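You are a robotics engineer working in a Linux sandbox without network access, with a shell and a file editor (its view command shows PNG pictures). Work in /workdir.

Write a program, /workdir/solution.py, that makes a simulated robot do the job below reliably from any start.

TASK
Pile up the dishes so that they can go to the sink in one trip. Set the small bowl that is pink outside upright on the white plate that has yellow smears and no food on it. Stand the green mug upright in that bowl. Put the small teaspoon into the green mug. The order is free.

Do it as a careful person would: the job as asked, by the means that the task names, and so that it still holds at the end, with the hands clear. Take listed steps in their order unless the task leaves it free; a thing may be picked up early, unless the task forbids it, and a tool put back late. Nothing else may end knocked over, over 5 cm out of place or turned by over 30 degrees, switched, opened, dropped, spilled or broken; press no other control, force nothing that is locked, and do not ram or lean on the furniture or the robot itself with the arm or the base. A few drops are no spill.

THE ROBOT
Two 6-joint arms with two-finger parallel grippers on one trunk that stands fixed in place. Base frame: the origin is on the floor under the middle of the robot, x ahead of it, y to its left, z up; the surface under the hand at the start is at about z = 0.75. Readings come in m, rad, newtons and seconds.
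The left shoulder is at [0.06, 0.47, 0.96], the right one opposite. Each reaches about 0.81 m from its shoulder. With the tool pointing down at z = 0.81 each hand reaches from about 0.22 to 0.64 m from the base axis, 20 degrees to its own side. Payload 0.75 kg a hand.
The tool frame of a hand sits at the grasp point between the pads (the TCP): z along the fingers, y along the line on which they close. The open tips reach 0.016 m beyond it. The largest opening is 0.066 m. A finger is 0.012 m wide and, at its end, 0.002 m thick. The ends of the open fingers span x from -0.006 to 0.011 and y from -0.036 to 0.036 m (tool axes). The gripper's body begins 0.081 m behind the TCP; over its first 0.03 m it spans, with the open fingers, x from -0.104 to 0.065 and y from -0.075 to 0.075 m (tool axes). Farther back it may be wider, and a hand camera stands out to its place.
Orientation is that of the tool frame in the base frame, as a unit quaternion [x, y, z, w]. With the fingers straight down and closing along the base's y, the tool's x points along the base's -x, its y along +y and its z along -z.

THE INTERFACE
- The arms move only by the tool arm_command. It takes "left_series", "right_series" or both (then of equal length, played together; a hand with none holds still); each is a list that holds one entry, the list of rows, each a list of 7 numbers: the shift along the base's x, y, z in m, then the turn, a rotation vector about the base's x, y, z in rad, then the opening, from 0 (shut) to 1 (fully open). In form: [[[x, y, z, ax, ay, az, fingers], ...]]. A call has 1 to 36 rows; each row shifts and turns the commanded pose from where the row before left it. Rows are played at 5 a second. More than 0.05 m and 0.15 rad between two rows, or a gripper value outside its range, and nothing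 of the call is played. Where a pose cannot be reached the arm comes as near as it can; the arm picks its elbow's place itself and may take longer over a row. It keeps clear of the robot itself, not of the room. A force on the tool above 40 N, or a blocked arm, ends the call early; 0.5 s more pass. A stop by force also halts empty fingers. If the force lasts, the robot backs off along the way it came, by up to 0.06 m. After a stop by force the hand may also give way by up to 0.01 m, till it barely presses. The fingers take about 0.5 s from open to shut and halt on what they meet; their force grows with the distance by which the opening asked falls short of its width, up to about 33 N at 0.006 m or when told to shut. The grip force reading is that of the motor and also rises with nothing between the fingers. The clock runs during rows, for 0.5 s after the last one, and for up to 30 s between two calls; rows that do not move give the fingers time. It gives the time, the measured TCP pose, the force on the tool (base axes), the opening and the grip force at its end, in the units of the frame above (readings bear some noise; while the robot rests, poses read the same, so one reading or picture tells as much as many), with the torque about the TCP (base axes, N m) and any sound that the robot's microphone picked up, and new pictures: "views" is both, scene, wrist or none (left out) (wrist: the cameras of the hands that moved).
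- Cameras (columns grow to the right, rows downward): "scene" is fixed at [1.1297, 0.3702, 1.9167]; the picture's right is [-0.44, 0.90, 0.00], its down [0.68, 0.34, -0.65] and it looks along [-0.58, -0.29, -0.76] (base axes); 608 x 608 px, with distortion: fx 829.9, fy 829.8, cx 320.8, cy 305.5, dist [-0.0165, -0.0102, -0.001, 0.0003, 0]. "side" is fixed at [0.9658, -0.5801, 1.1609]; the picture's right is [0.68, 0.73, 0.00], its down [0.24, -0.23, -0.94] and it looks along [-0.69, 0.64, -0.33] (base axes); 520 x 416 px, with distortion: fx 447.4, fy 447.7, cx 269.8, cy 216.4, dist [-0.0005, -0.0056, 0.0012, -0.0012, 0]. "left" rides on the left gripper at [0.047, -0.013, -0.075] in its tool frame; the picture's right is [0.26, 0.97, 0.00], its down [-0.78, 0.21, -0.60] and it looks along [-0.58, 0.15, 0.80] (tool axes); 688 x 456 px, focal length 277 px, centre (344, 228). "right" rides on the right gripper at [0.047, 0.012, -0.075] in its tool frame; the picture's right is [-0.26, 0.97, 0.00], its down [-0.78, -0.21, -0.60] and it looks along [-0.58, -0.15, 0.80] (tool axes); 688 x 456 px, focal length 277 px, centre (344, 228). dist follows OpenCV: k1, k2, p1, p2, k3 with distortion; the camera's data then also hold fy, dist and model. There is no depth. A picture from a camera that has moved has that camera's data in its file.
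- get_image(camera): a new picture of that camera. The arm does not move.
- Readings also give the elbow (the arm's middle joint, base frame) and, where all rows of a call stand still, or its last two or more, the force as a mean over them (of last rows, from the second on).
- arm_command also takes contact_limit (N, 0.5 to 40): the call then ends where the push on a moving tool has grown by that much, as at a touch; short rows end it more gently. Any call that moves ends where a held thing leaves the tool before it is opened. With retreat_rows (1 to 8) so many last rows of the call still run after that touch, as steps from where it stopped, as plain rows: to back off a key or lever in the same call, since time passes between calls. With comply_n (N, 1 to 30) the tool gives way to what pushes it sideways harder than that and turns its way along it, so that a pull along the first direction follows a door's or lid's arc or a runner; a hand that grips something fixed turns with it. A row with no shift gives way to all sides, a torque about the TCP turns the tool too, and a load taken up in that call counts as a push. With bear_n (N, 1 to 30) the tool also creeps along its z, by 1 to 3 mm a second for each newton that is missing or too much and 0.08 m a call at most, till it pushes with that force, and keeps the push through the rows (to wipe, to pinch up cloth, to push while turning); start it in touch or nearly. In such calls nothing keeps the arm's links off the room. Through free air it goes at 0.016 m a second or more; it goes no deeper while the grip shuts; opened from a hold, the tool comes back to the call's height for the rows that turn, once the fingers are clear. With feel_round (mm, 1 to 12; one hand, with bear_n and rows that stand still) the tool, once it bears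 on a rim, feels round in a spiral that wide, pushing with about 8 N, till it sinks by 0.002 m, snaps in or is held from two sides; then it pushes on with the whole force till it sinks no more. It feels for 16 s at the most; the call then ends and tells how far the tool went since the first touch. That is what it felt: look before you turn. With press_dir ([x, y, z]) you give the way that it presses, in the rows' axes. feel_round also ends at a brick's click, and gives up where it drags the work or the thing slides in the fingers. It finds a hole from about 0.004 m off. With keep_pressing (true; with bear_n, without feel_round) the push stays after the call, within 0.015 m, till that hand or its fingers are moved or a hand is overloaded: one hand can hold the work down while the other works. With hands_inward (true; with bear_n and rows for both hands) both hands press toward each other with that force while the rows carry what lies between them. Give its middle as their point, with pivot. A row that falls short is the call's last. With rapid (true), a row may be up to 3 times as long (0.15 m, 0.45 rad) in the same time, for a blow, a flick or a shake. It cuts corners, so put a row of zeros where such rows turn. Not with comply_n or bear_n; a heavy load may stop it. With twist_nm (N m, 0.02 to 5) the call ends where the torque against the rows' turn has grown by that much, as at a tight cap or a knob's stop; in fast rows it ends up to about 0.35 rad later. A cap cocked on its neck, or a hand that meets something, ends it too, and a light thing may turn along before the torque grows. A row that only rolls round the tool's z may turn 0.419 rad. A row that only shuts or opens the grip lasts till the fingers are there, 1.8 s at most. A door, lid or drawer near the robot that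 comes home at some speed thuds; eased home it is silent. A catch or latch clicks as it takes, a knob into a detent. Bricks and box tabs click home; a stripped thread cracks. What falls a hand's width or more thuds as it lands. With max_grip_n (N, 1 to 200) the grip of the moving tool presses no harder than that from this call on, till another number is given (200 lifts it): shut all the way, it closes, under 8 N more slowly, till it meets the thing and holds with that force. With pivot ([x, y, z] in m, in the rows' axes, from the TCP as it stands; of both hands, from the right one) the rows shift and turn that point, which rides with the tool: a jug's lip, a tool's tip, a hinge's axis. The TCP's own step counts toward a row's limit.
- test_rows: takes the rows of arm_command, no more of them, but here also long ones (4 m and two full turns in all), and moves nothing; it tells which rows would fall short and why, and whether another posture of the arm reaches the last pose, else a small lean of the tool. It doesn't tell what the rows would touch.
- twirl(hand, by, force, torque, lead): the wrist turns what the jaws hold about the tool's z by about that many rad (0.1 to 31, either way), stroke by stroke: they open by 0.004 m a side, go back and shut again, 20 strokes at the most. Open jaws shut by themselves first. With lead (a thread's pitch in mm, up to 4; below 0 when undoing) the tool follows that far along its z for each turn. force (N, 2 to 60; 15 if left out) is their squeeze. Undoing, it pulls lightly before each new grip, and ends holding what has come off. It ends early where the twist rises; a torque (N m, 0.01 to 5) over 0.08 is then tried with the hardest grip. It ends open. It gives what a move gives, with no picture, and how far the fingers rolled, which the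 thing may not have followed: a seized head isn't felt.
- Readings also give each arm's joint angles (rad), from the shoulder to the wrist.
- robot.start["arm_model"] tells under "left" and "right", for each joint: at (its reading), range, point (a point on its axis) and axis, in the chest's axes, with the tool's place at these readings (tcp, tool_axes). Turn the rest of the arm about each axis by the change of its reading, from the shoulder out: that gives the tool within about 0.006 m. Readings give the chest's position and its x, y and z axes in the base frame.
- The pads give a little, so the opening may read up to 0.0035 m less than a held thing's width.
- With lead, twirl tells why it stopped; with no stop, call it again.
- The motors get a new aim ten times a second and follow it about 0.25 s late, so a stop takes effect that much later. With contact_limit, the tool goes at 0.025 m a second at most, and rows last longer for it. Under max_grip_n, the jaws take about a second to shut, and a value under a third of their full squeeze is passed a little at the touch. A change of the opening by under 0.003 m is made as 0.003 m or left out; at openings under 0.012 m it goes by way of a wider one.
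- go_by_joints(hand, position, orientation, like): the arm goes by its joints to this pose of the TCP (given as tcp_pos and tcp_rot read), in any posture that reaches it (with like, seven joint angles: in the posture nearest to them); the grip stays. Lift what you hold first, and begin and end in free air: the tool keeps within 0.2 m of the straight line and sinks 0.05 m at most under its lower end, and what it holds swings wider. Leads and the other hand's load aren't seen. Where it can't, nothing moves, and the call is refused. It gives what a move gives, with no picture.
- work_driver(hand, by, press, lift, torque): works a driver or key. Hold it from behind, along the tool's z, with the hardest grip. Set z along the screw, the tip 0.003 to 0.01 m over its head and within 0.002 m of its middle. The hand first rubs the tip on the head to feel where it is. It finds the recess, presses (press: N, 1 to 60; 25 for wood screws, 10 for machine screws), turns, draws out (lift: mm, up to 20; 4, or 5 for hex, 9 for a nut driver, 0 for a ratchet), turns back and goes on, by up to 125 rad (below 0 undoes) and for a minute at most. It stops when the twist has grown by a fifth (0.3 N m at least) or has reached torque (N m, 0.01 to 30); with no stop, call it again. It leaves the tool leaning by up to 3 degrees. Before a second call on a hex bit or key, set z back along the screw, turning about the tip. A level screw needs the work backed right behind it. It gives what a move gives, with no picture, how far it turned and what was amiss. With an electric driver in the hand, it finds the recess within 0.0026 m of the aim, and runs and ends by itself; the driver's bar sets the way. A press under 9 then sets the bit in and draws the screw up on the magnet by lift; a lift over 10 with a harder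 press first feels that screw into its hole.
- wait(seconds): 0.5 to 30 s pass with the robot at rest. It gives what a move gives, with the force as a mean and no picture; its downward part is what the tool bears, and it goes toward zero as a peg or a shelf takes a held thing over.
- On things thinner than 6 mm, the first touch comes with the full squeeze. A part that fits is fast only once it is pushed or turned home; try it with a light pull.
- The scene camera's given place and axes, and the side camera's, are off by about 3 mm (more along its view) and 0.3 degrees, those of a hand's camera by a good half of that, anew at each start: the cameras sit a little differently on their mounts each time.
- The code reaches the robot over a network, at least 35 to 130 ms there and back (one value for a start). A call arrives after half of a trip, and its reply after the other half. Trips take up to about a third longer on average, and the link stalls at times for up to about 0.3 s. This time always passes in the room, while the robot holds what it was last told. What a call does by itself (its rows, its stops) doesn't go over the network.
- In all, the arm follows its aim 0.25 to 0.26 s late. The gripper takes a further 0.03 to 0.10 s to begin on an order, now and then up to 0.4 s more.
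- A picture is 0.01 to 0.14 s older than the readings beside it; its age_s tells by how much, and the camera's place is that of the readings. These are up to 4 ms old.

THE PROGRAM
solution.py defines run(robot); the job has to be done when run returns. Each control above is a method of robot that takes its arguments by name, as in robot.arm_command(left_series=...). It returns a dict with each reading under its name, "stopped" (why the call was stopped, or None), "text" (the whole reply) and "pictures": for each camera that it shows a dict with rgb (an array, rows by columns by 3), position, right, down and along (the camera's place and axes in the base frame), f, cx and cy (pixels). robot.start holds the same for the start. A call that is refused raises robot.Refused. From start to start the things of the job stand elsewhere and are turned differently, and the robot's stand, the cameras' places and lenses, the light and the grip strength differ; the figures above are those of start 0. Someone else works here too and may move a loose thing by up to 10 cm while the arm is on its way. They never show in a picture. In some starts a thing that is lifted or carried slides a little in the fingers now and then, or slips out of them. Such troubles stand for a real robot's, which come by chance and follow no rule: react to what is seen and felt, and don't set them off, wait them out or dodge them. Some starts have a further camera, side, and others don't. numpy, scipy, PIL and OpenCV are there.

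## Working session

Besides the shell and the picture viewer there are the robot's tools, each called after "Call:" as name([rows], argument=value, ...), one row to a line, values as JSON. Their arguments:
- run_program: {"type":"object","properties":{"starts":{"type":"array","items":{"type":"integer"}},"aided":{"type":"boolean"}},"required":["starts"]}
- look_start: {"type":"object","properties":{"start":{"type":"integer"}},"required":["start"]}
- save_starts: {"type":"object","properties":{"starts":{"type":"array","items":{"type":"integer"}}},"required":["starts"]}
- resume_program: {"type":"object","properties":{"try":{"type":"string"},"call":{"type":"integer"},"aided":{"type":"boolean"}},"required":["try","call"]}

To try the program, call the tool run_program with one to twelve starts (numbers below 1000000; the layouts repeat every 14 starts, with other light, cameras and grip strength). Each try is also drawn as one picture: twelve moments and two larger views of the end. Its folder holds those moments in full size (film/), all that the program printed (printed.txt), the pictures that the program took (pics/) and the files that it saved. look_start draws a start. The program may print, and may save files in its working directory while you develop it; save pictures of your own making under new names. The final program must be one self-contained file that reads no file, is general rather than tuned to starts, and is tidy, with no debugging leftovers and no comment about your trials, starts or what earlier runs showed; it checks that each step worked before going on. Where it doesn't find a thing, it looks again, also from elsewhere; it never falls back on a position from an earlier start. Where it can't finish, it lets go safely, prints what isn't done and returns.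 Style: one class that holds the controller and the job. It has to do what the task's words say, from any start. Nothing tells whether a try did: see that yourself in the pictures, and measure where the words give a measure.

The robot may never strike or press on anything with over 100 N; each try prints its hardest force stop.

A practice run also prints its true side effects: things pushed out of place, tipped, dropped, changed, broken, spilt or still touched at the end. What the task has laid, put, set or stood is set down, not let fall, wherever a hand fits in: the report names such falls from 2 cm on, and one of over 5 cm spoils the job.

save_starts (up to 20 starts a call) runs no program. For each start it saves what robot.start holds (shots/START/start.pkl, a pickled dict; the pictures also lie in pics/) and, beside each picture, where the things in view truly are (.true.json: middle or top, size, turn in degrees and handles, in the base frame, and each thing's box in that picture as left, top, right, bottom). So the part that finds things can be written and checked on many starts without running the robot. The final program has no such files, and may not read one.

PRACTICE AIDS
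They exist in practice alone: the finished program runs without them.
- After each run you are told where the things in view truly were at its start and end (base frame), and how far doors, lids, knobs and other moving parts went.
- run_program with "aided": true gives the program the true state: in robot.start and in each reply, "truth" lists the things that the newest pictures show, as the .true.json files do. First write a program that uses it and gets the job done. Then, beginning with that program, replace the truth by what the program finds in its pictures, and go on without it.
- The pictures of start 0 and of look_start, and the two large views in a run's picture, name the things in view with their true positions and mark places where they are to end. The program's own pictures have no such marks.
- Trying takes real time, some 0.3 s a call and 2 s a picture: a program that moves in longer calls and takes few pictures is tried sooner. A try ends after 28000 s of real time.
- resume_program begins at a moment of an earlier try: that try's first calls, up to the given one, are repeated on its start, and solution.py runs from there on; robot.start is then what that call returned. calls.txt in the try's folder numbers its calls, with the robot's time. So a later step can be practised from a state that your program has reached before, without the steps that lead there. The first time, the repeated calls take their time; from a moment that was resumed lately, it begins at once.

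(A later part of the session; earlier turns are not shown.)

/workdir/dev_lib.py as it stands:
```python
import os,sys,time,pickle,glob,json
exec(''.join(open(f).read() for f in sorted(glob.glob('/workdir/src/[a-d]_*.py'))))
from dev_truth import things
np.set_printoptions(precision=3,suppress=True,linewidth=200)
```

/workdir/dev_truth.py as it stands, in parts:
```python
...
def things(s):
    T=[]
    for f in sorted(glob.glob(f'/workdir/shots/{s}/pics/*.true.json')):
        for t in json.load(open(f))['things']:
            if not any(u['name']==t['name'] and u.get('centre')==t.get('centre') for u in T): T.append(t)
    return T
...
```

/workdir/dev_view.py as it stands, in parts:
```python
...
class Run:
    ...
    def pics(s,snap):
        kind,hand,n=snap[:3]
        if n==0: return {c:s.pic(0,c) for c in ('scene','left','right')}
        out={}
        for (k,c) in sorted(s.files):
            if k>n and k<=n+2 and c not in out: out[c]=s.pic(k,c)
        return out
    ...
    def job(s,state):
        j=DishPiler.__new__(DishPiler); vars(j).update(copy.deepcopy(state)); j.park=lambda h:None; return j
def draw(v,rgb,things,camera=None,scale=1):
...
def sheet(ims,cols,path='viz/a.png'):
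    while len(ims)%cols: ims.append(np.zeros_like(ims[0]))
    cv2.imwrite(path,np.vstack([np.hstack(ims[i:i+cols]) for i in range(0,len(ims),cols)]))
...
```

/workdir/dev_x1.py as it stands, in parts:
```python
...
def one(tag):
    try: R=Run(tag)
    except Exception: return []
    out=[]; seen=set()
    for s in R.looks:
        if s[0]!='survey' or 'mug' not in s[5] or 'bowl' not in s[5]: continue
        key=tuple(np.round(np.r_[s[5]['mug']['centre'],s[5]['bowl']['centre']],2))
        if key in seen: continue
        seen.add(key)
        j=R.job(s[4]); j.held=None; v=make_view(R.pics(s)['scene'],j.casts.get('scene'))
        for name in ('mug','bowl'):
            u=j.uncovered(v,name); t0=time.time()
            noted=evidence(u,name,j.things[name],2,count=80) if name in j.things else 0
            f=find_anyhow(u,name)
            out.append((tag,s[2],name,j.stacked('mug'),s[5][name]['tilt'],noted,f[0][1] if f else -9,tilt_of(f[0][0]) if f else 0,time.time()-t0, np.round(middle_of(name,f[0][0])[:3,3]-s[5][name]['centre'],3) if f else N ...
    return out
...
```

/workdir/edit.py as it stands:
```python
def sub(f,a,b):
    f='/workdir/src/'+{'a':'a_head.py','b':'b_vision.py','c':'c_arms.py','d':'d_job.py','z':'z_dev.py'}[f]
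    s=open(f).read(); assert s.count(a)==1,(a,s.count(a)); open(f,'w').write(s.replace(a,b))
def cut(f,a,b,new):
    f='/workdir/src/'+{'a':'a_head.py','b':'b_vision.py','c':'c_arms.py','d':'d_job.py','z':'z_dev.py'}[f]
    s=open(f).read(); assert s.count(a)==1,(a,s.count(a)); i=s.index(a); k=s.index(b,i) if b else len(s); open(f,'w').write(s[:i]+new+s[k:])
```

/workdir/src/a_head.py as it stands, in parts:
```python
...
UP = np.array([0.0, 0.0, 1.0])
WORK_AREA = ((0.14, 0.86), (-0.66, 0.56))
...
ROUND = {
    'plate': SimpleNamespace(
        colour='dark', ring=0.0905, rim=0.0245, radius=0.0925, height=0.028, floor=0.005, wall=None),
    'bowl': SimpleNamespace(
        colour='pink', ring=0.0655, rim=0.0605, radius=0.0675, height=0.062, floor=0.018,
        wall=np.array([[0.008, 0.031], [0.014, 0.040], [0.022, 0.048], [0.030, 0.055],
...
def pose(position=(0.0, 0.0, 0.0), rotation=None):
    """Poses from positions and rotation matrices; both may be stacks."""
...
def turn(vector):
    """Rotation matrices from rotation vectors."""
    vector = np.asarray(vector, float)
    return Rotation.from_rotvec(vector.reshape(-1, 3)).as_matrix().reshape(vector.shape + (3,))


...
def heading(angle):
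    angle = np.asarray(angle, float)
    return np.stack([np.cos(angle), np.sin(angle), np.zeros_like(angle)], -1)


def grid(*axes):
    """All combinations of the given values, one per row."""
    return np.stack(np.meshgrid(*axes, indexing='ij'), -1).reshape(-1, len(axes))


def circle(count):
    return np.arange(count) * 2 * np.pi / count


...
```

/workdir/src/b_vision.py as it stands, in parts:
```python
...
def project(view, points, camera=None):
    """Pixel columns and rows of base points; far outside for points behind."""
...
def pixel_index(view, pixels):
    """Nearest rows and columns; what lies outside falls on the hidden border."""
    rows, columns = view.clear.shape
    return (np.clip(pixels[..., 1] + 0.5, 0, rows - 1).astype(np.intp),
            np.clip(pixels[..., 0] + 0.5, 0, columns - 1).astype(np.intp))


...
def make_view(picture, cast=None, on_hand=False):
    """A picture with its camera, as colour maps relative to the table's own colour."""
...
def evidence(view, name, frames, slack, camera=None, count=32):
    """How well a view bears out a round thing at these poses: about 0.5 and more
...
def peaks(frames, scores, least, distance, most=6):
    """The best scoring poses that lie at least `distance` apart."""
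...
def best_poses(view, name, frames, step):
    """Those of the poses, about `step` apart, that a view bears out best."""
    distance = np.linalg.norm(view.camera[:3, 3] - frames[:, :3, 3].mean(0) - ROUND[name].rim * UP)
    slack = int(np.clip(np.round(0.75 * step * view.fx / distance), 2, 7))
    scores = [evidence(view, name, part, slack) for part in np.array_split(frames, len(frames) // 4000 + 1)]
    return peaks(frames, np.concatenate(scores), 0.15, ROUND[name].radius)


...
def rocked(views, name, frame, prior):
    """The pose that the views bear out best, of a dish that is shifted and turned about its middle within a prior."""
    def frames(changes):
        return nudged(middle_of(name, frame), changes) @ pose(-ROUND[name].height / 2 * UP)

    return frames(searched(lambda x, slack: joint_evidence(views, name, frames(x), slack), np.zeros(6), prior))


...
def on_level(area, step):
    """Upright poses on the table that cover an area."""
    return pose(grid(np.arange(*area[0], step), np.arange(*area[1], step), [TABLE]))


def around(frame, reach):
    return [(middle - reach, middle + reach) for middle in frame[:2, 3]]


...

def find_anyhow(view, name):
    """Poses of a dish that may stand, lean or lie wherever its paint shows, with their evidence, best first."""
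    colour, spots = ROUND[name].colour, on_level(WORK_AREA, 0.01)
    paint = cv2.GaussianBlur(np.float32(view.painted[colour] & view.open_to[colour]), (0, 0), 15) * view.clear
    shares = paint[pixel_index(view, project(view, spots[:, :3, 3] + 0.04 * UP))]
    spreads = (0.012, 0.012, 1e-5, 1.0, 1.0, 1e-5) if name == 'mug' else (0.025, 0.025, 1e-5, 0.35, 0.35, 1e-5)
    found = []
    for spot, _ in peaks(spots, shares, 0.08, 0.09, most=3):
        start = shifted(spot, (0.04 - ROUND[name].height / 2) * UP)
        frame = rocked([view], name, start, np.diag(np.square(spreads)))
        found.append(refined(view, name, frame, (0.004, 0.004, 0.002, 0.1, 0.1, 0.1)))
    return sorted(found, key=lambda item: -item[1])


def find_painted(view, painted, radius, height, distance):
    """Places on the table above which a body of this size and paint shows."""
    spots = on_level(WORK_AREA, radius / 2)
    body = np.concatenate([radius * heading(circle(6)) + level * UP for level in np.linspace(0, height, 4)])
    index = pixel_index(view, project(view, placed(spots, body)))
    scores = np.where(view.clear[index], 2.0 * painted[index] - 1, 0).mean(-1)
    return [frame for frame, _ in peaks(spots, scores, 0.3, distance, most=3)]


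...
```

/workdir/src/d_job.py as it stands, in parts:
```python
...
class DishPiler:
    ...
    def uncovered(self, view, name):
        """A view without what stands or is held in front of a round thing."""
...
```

```bash
cd /workdir && python - <<'E'
from edit import *
cut('b','def find_anyhow(view','def find_painted(view','''def find_toppled(view, name):
    """Poses of a dish that leans or lies wherever its paint shows, with their evidence, best first."""
    colour, spots = ROUND[name].colour, on_level(WORK_AREA, 0.01)
    paint = cv2.GaussianBlur(np.float32(view.painted[colour] & view.open_to[colour]), (0, 0), 15) * view.clear
    shares = paint[pixel_index(view, project(view, spots[:, :3, 3] + 0.04 * UP))]
    reach, sides, tilts = (0.03, 24, (45, 60, 75, 90)) if name == 'mug' else (0.055, 12, (15, 27, 40))
    side, tilt = grid(circle(sides), np.radians(tilts)).T
    leans = pose(0.04 * UP, turn(tilt[:, None] * heading(side))) @ pose(-ROUND[name].height / 2 * UP)
    found = []
    for spot, _ in peaks(spots, shares, 0.08, 0.09, most=3):
        frames = (on_level(around(spot, reach), 0.006)[:, None] @ leans).reshape(-1, 4, 4)
        for frame, _ in best_poses(view, name, frames, 0.006)[:1]:
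            frame = rocked([view], name, frame, np.diag(np.square([0.003, 0.003, 1e-5, 0.1, 0.1, 0.1])))
            found.append((frame, evidence(view, name, frame, 2, count=80)))
    return sorted(found, key=lambda item: -item[1])


''')
E
sed -i 's/find_anyhow/find_toppled/' dev_x1.py; time python dev_x1.py 038 045 046
```

```text
038_start131 62 mug False 89 noted 0.33 free 0.66 tilt 91 0.8s [-0.014  0.007  0.009]
038_start132 54 mug False 89 noted 0.00 free 0.76 tilt 93 0.3s [0.007 0.013 0.009]
038_start133 115 mug True 5 noted 0.73 free 0.71 tilt 72 0.9s [-0.011  0.005 -0.031]
038_start133 115 bowl True 0 noted 0.38 free 0.42 tilt 12 0.8s [0.005 0.013 0.004]
038_start134 25 bowl False 30 noted 0.00 free 0.65 tilt 31 1.1s [ 0.006  0.002 -0.002]
038_start135 61 mug False 89 noted 0.26 free 0.79 tilt 77 0.9s [0.028 0.003 0.009]
038_start136 62 mug False 89 noted 0.00 free 0.82 tilt 93 0.9s [-0.004  0.013  0.007]
045_start212 71 bowl True 0 noted 0.37 free 0.40 tilt 13 1.3s [0.007 0.009 0.004]
045_start218 95 mug True 4 noted 0.52 free 0.49 tilt 77 0.9s [ 0.009 -0.017 -0.031]
045_start218 95 bowl True 0 noted 0.11 free 0.23 tilt 15 1.0s [ 0.011 -0.012  0.004]
045_start219 38 bowl False 0 noted 0.55 free 0.62 tilt 11 1.0s [ 0.001 -0.005  0.004]
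045_start219 77 mug True 8 noted 0.49 free 0.73 tilt 78 0.9s [ 0.002 -0.015 -0.031]
045_start219 77 bowl True 0 noted 0.35 free 0.35 tilt 14 1.1s [-0.01  -0.     0.004]
045_start220 73 mug True 3 noted 0.61 free 0.57 tilt 92 0.9s [-0.019  0.043 -0.031]
046_start226 2 bowl False 0 noted 0.24 free 0.21 tilt 40 0.7s [-0.135 -0.381  0.009]
046_start232 73 mug True 5 noted 0.44 free 0.54 tilt 37 1.0s [-0.077 -0.084 -0.031]
046_start232 73 bowl True 0 noted 0.23 free 0.20 tilt 21 1.0s [-0.011 -0.019  0.004]
mug 0 63 noted [0.38 0.44 0.61 0.66] gain [-9.64 -0.38 -0.17 -0.13 -0.12] tilt [46. 59. 76. 80.]
mug 1 25 noted [0.44 0.46 0.55 0.72] gain [-0.53 -0.3  -0.02  0.18  0.25] tilt [72. 87. 88. 88.]
bowl 0 66 noted [0.24 0.37 0.44 0.64] gain [-0.24 -0.08  0.01  0.09  0.1 ] tilt [ 6. 11. 34. 40.]
bowl 1 25 noted [0.11 0.17 0.26 0.37] gain [-4.94  0.    0.1   0.12  0.12] tilt [ 9. 14. 18. 21.]
real	1m15.425s
user	2m12.626s
sys	0m10.992s
```

```bash
cd /workdir && cat > dev_x2.py <<'E'
from dev_view import *
ims=[]
for a in sys.argv[1:]:
    tag,n,name=a.split(':'); R=Run(tag); s=[x for x in R.looks if x[0]=='survey' and x[2]==int(n)][0]
    j=R.job(s[4]); j.held=None; P=R.pics(s); v=make_view(P['scene'],j.casts.get('scene')); u=j.uncovered(v,name)
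    f=find_toppled(u,name)
    for th in ({name:j.things[name]} if name in j.things else {},{name:f[0][0]}):
        im=draw(v,P['scene']['rgb'],th,scale=3); c=project(v,np.array([s[5][name]['centre']]))[0]*3
        ims.append(np.clip(1.3*cv2.getRectSubPix(im,(400,400),tuple(map(float,c))),0,255).astype(np.uint8))
sheet(ims,4)
E
python dev_x2.py 045_start219:77:mug 046_start232:73:mug 045_start220:73:mug 038_start135:61:mug
```

```text
(no output)
```

View /workdir/viz/a.png

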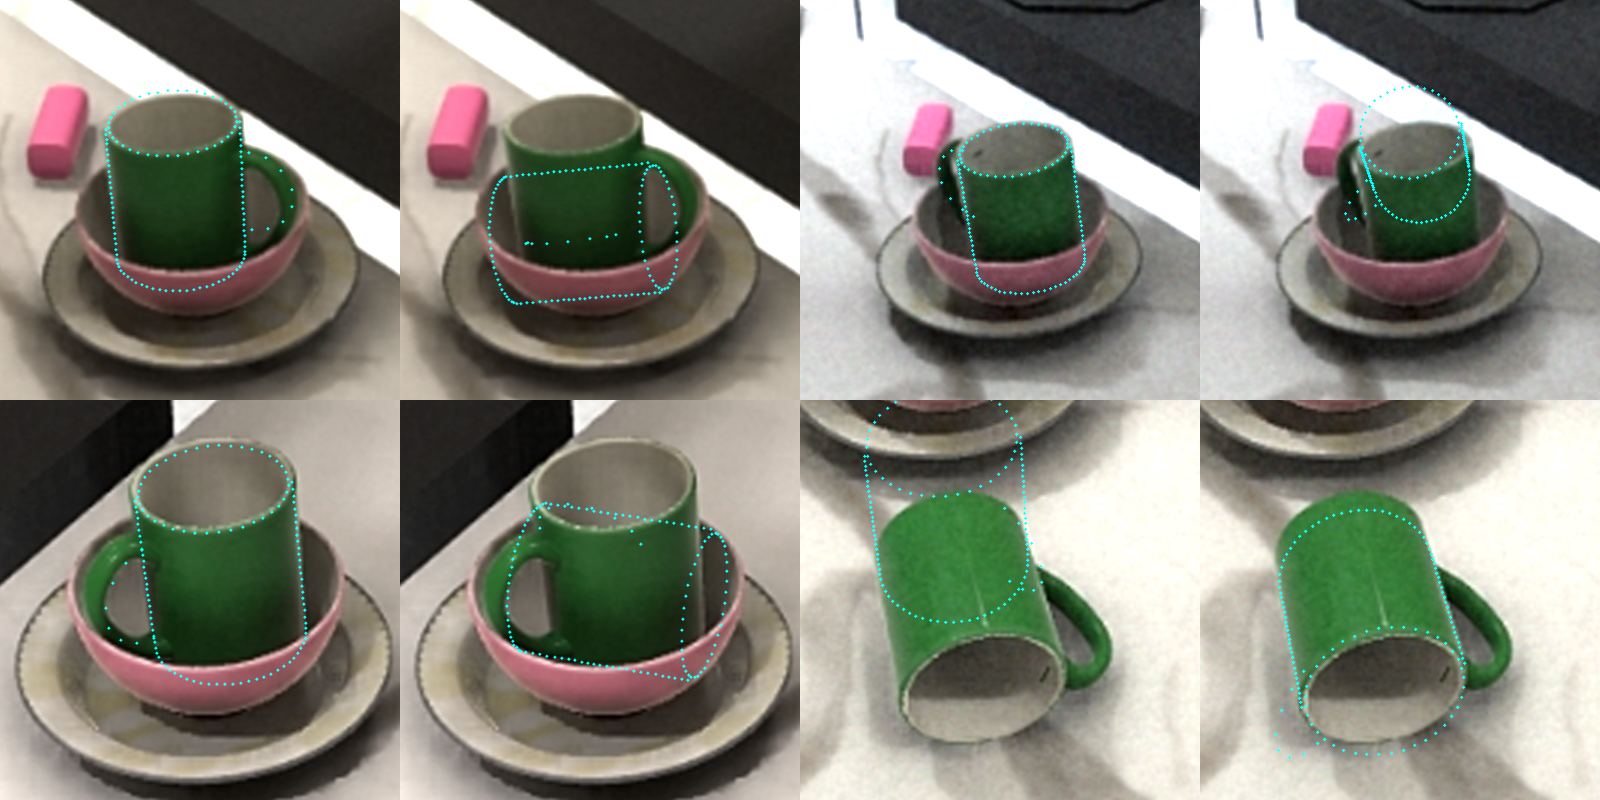

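```bash
cd /workdir && wc -l src/*.py && cat src/a_head.py
```

```text
  146 src/a_head.py
  559 src/b_vision.py
  216 src/c_arms.py
  780 src/d_job.py
   31 src/y_exp.py
  117 src/z_dev.py
 1849 total
"""Pile up the dishes: the pink bowl on the smeared plate, the green mug in the
bowl, the teaspoon in the mug.

Poses are 4x4 matrices in the base frame. A thing's frame has its origin under
its middle, z up, and x toward the mug's handle or the spoon's head.
"""
from contextlib import suppress
from types import SimpleNamespace

import cv2
import numpy as np
from scipy.linalg import block_diag
from scipy.ndimage import map_coordinates
from scipy.spatial.transform import Rotation

TABLE = 0.75
HANDS = ('left', 'right')
UP = np.array([0.0, 0.0, 1.0])
WORK_AREA = ((0.14, 0.86), (-0.66, 0.56))
SPOON_AREA = ((0.22, 0.8), (-0.55, 0.5))
LEVEL = (0.01, 0.01, 1e-5, 1e-5, 1e-5, 1e-5)

# The round things. Going outward over the rim, at radius `ring` and height
# `rim`, the picture turns to `colour`. `wall` lists heights and radii of the
# coloured outside.
ROUND = {
    'plate': SimpleNamespace(
        colour='dark', ring=0.0905, rim=0.0245, radius=0.0925, height=0.028, floor=0.005, wall=None),
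    'bowl': SimpleNamespace(
        colour='pink', ring=0.0655, rim=0.0605, radius=0.0675, height=0.062, floor=0.018,
        wall=np.array([[0.008, 0.031], [0.014, 0.040], [0.022, 0.048], [0.030, 0.055],
                       [0.040, 0.061], [0.050, 0.065], [0.061, 0.067]])),
    'mug': SimpleNamespace(
        colour='green', ring=0.0363, rim=0.0935, radius=0.039, height=0.095, floor=0.010,
        wall=np.array([[height, 0.038] for height in (0.003, 0.030, 0.050, 0.065, 0.080, 0.093)])),
    'cup': SimpleNamespace(
        colour='dark', ring=0.038, rim=0.091, radius=0.042, height=0.095, wall=None),
}
# The teaspoon as it lies: place along it, half width and height.
SPOON = np.array([[-0.070, 0.0, 0.004], [-0.069, 0.003, 0.004], [-0.066, 0.0045, 0.004], [-0.060, 0.0047, 0.004],
                  [-0.045, 0.004, 0.005], [-0.010, 0.0028, 0.009], [0.016, 0.002, 0.013], [0.022, 0.003, 0.012],
                  [0.027, 0.008, 0.011], [0.034, 0.0125, 0.010], [0.045, 0.0145, 0.009], [0.057, 0.012, 0.009],
                  [0.066, 0.007, 0.010], [0.070, 0.0, 0.010]])
SPOON_HEAD = np.array([0.045, 0.0, 0.009])
# The mug turned end for end.
MUG_FLIP = np.array([[1.0, 0.0, 0.0, 0.0], [0.0, -1.0, 0.0, 0.0], [0.0, 0.0, -1.0, 0.0965], [0.0, 0.0, 0.0, 1.0]])
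# From this tilt on, in degrees, a dish has toppled.
TOPPLED = {'bowl': 10, 'mug': 30}
# The middle of the mug's handle, as distance from the axis and height.
HANDLE = np.array([[0.046, 0.082], [0.056, 0.080], [0.065, 0.073], [0.071, 0.062],
                   [0.071, 0.050], [0.065, 0.039], [0.056, 0.032], [0.046, 0.029]])


# ------------------------------------------------------------------ geometry

def pose(position=(0.0, 0.0, 0.0), rotation=None):
    """Poses from positions and rotation matrices; both may be stacks."""
    position = np.asarray(position, float)
    rotation = np.eye(3) if rotation is None else np.asarray(rotation, float)
    out = np.zeros(np.broadcast_shapes(position.shape[:-1], rotation.shape[:-2]) + (4, 4))
    out[..., :3, :3], out[..., :3, 3], out[..., 3, 3] = rotation, position, 1.0
    return out


def turn(vector):
    """Rotation matrices from rotation vectors."""
    vector = np.asarray(vector, float)
    return Rotation.from_rotvec(vector.reshape(-1, 3)).as_matrix().reshape(vector.shape + (3,))


def about(axis, angle):
    """Rotation matrices about 'x', 'y' or 'z'."""
    return turn(np.asarray(angle, float)[..., None] * np.eye(3)['xyz'.index(axis)])


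def turn_between(first, second):
    """The rotation vector, in base axes, that leads from one pose to another."""
    return Rotation.from_matrix(second[..., :3, :3] @ np.swapaxes(first[..., :3, :3], -1, -2)).as_rotvec()


def angle_between(first, second):
    return np.linalg.norm(turn_between(first, second), axis=-1)


def nudged(frame, change):
    """A pose shifted by change[:3] and turned about its origin by change[3:]."""
    change = np.asarray(change, float)
    return pose(frame[..., :3, 3] + change[..., :3], turn(change[..., 3:]) @ frame[..., :3, :3])


def stepped(change):
    """Poses from shifts and from turns about x, then y, then z."""
    return pose(change[..., :3], about('z', change[..., 5]) @ about('y', change[..., 4]) @ about('x', change[..., 3]))


def shifted(frame, shift):
    return pose(frame[..., :3, 3] + shift, frame[..., :3, :3])


def placed(frame, points):
    """Points of a frame (or of a stack of frames) in base coordinates."""
    return points @ np.swapaxes(frame[..., :3, :3], -1, -2) + frame[..., None, :3, 3]


def unit(vector):
    return vector / (np.linalg.norm(vector, axis=-1, keepdims=True) + 1e-12)


def heading(angle):
    angle = np.asarray(angle, float)
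    return np.stack([np.cos(angle), np.sin(angle), np.zeros_like(angle)], -1)


def grid(*axes):
    """All combinations of the given values, one per row."""
    return np.stack(np.meshgrid(*axes, indexing='ij'), -1).reshape(-1, len(axes))


def circle(count):
    return np.arange(count) * 2 * np.pi / count


def tilt_of(frame):
    return np.degrees(np.arccos(np.clip(frame[2, 2], -1, 1)))


def toppled(name, frame):
    return TOPPLED.get(name, 90) < tilt_of(frame) < 180 - TOPPLED.get(name, 90)


def middle_of(name, frame):
    return shifted(frame, ROUND[name].height / 2 * frame[:3, 2])


def yaw_of(frame):
    return np.arctan2(frame[1, 0], frame[0, 0])


def levelled(frame, height=TABLE):
    return pose((*frame[:2, 3], height), about('z', yaw_of(frame)))


def apart(first, second):
    """Level distance between the origins of two poses."""
    return np.linalg.norm(first[..., :2, 3] - second[..., :2, 3], axis=-1)
```

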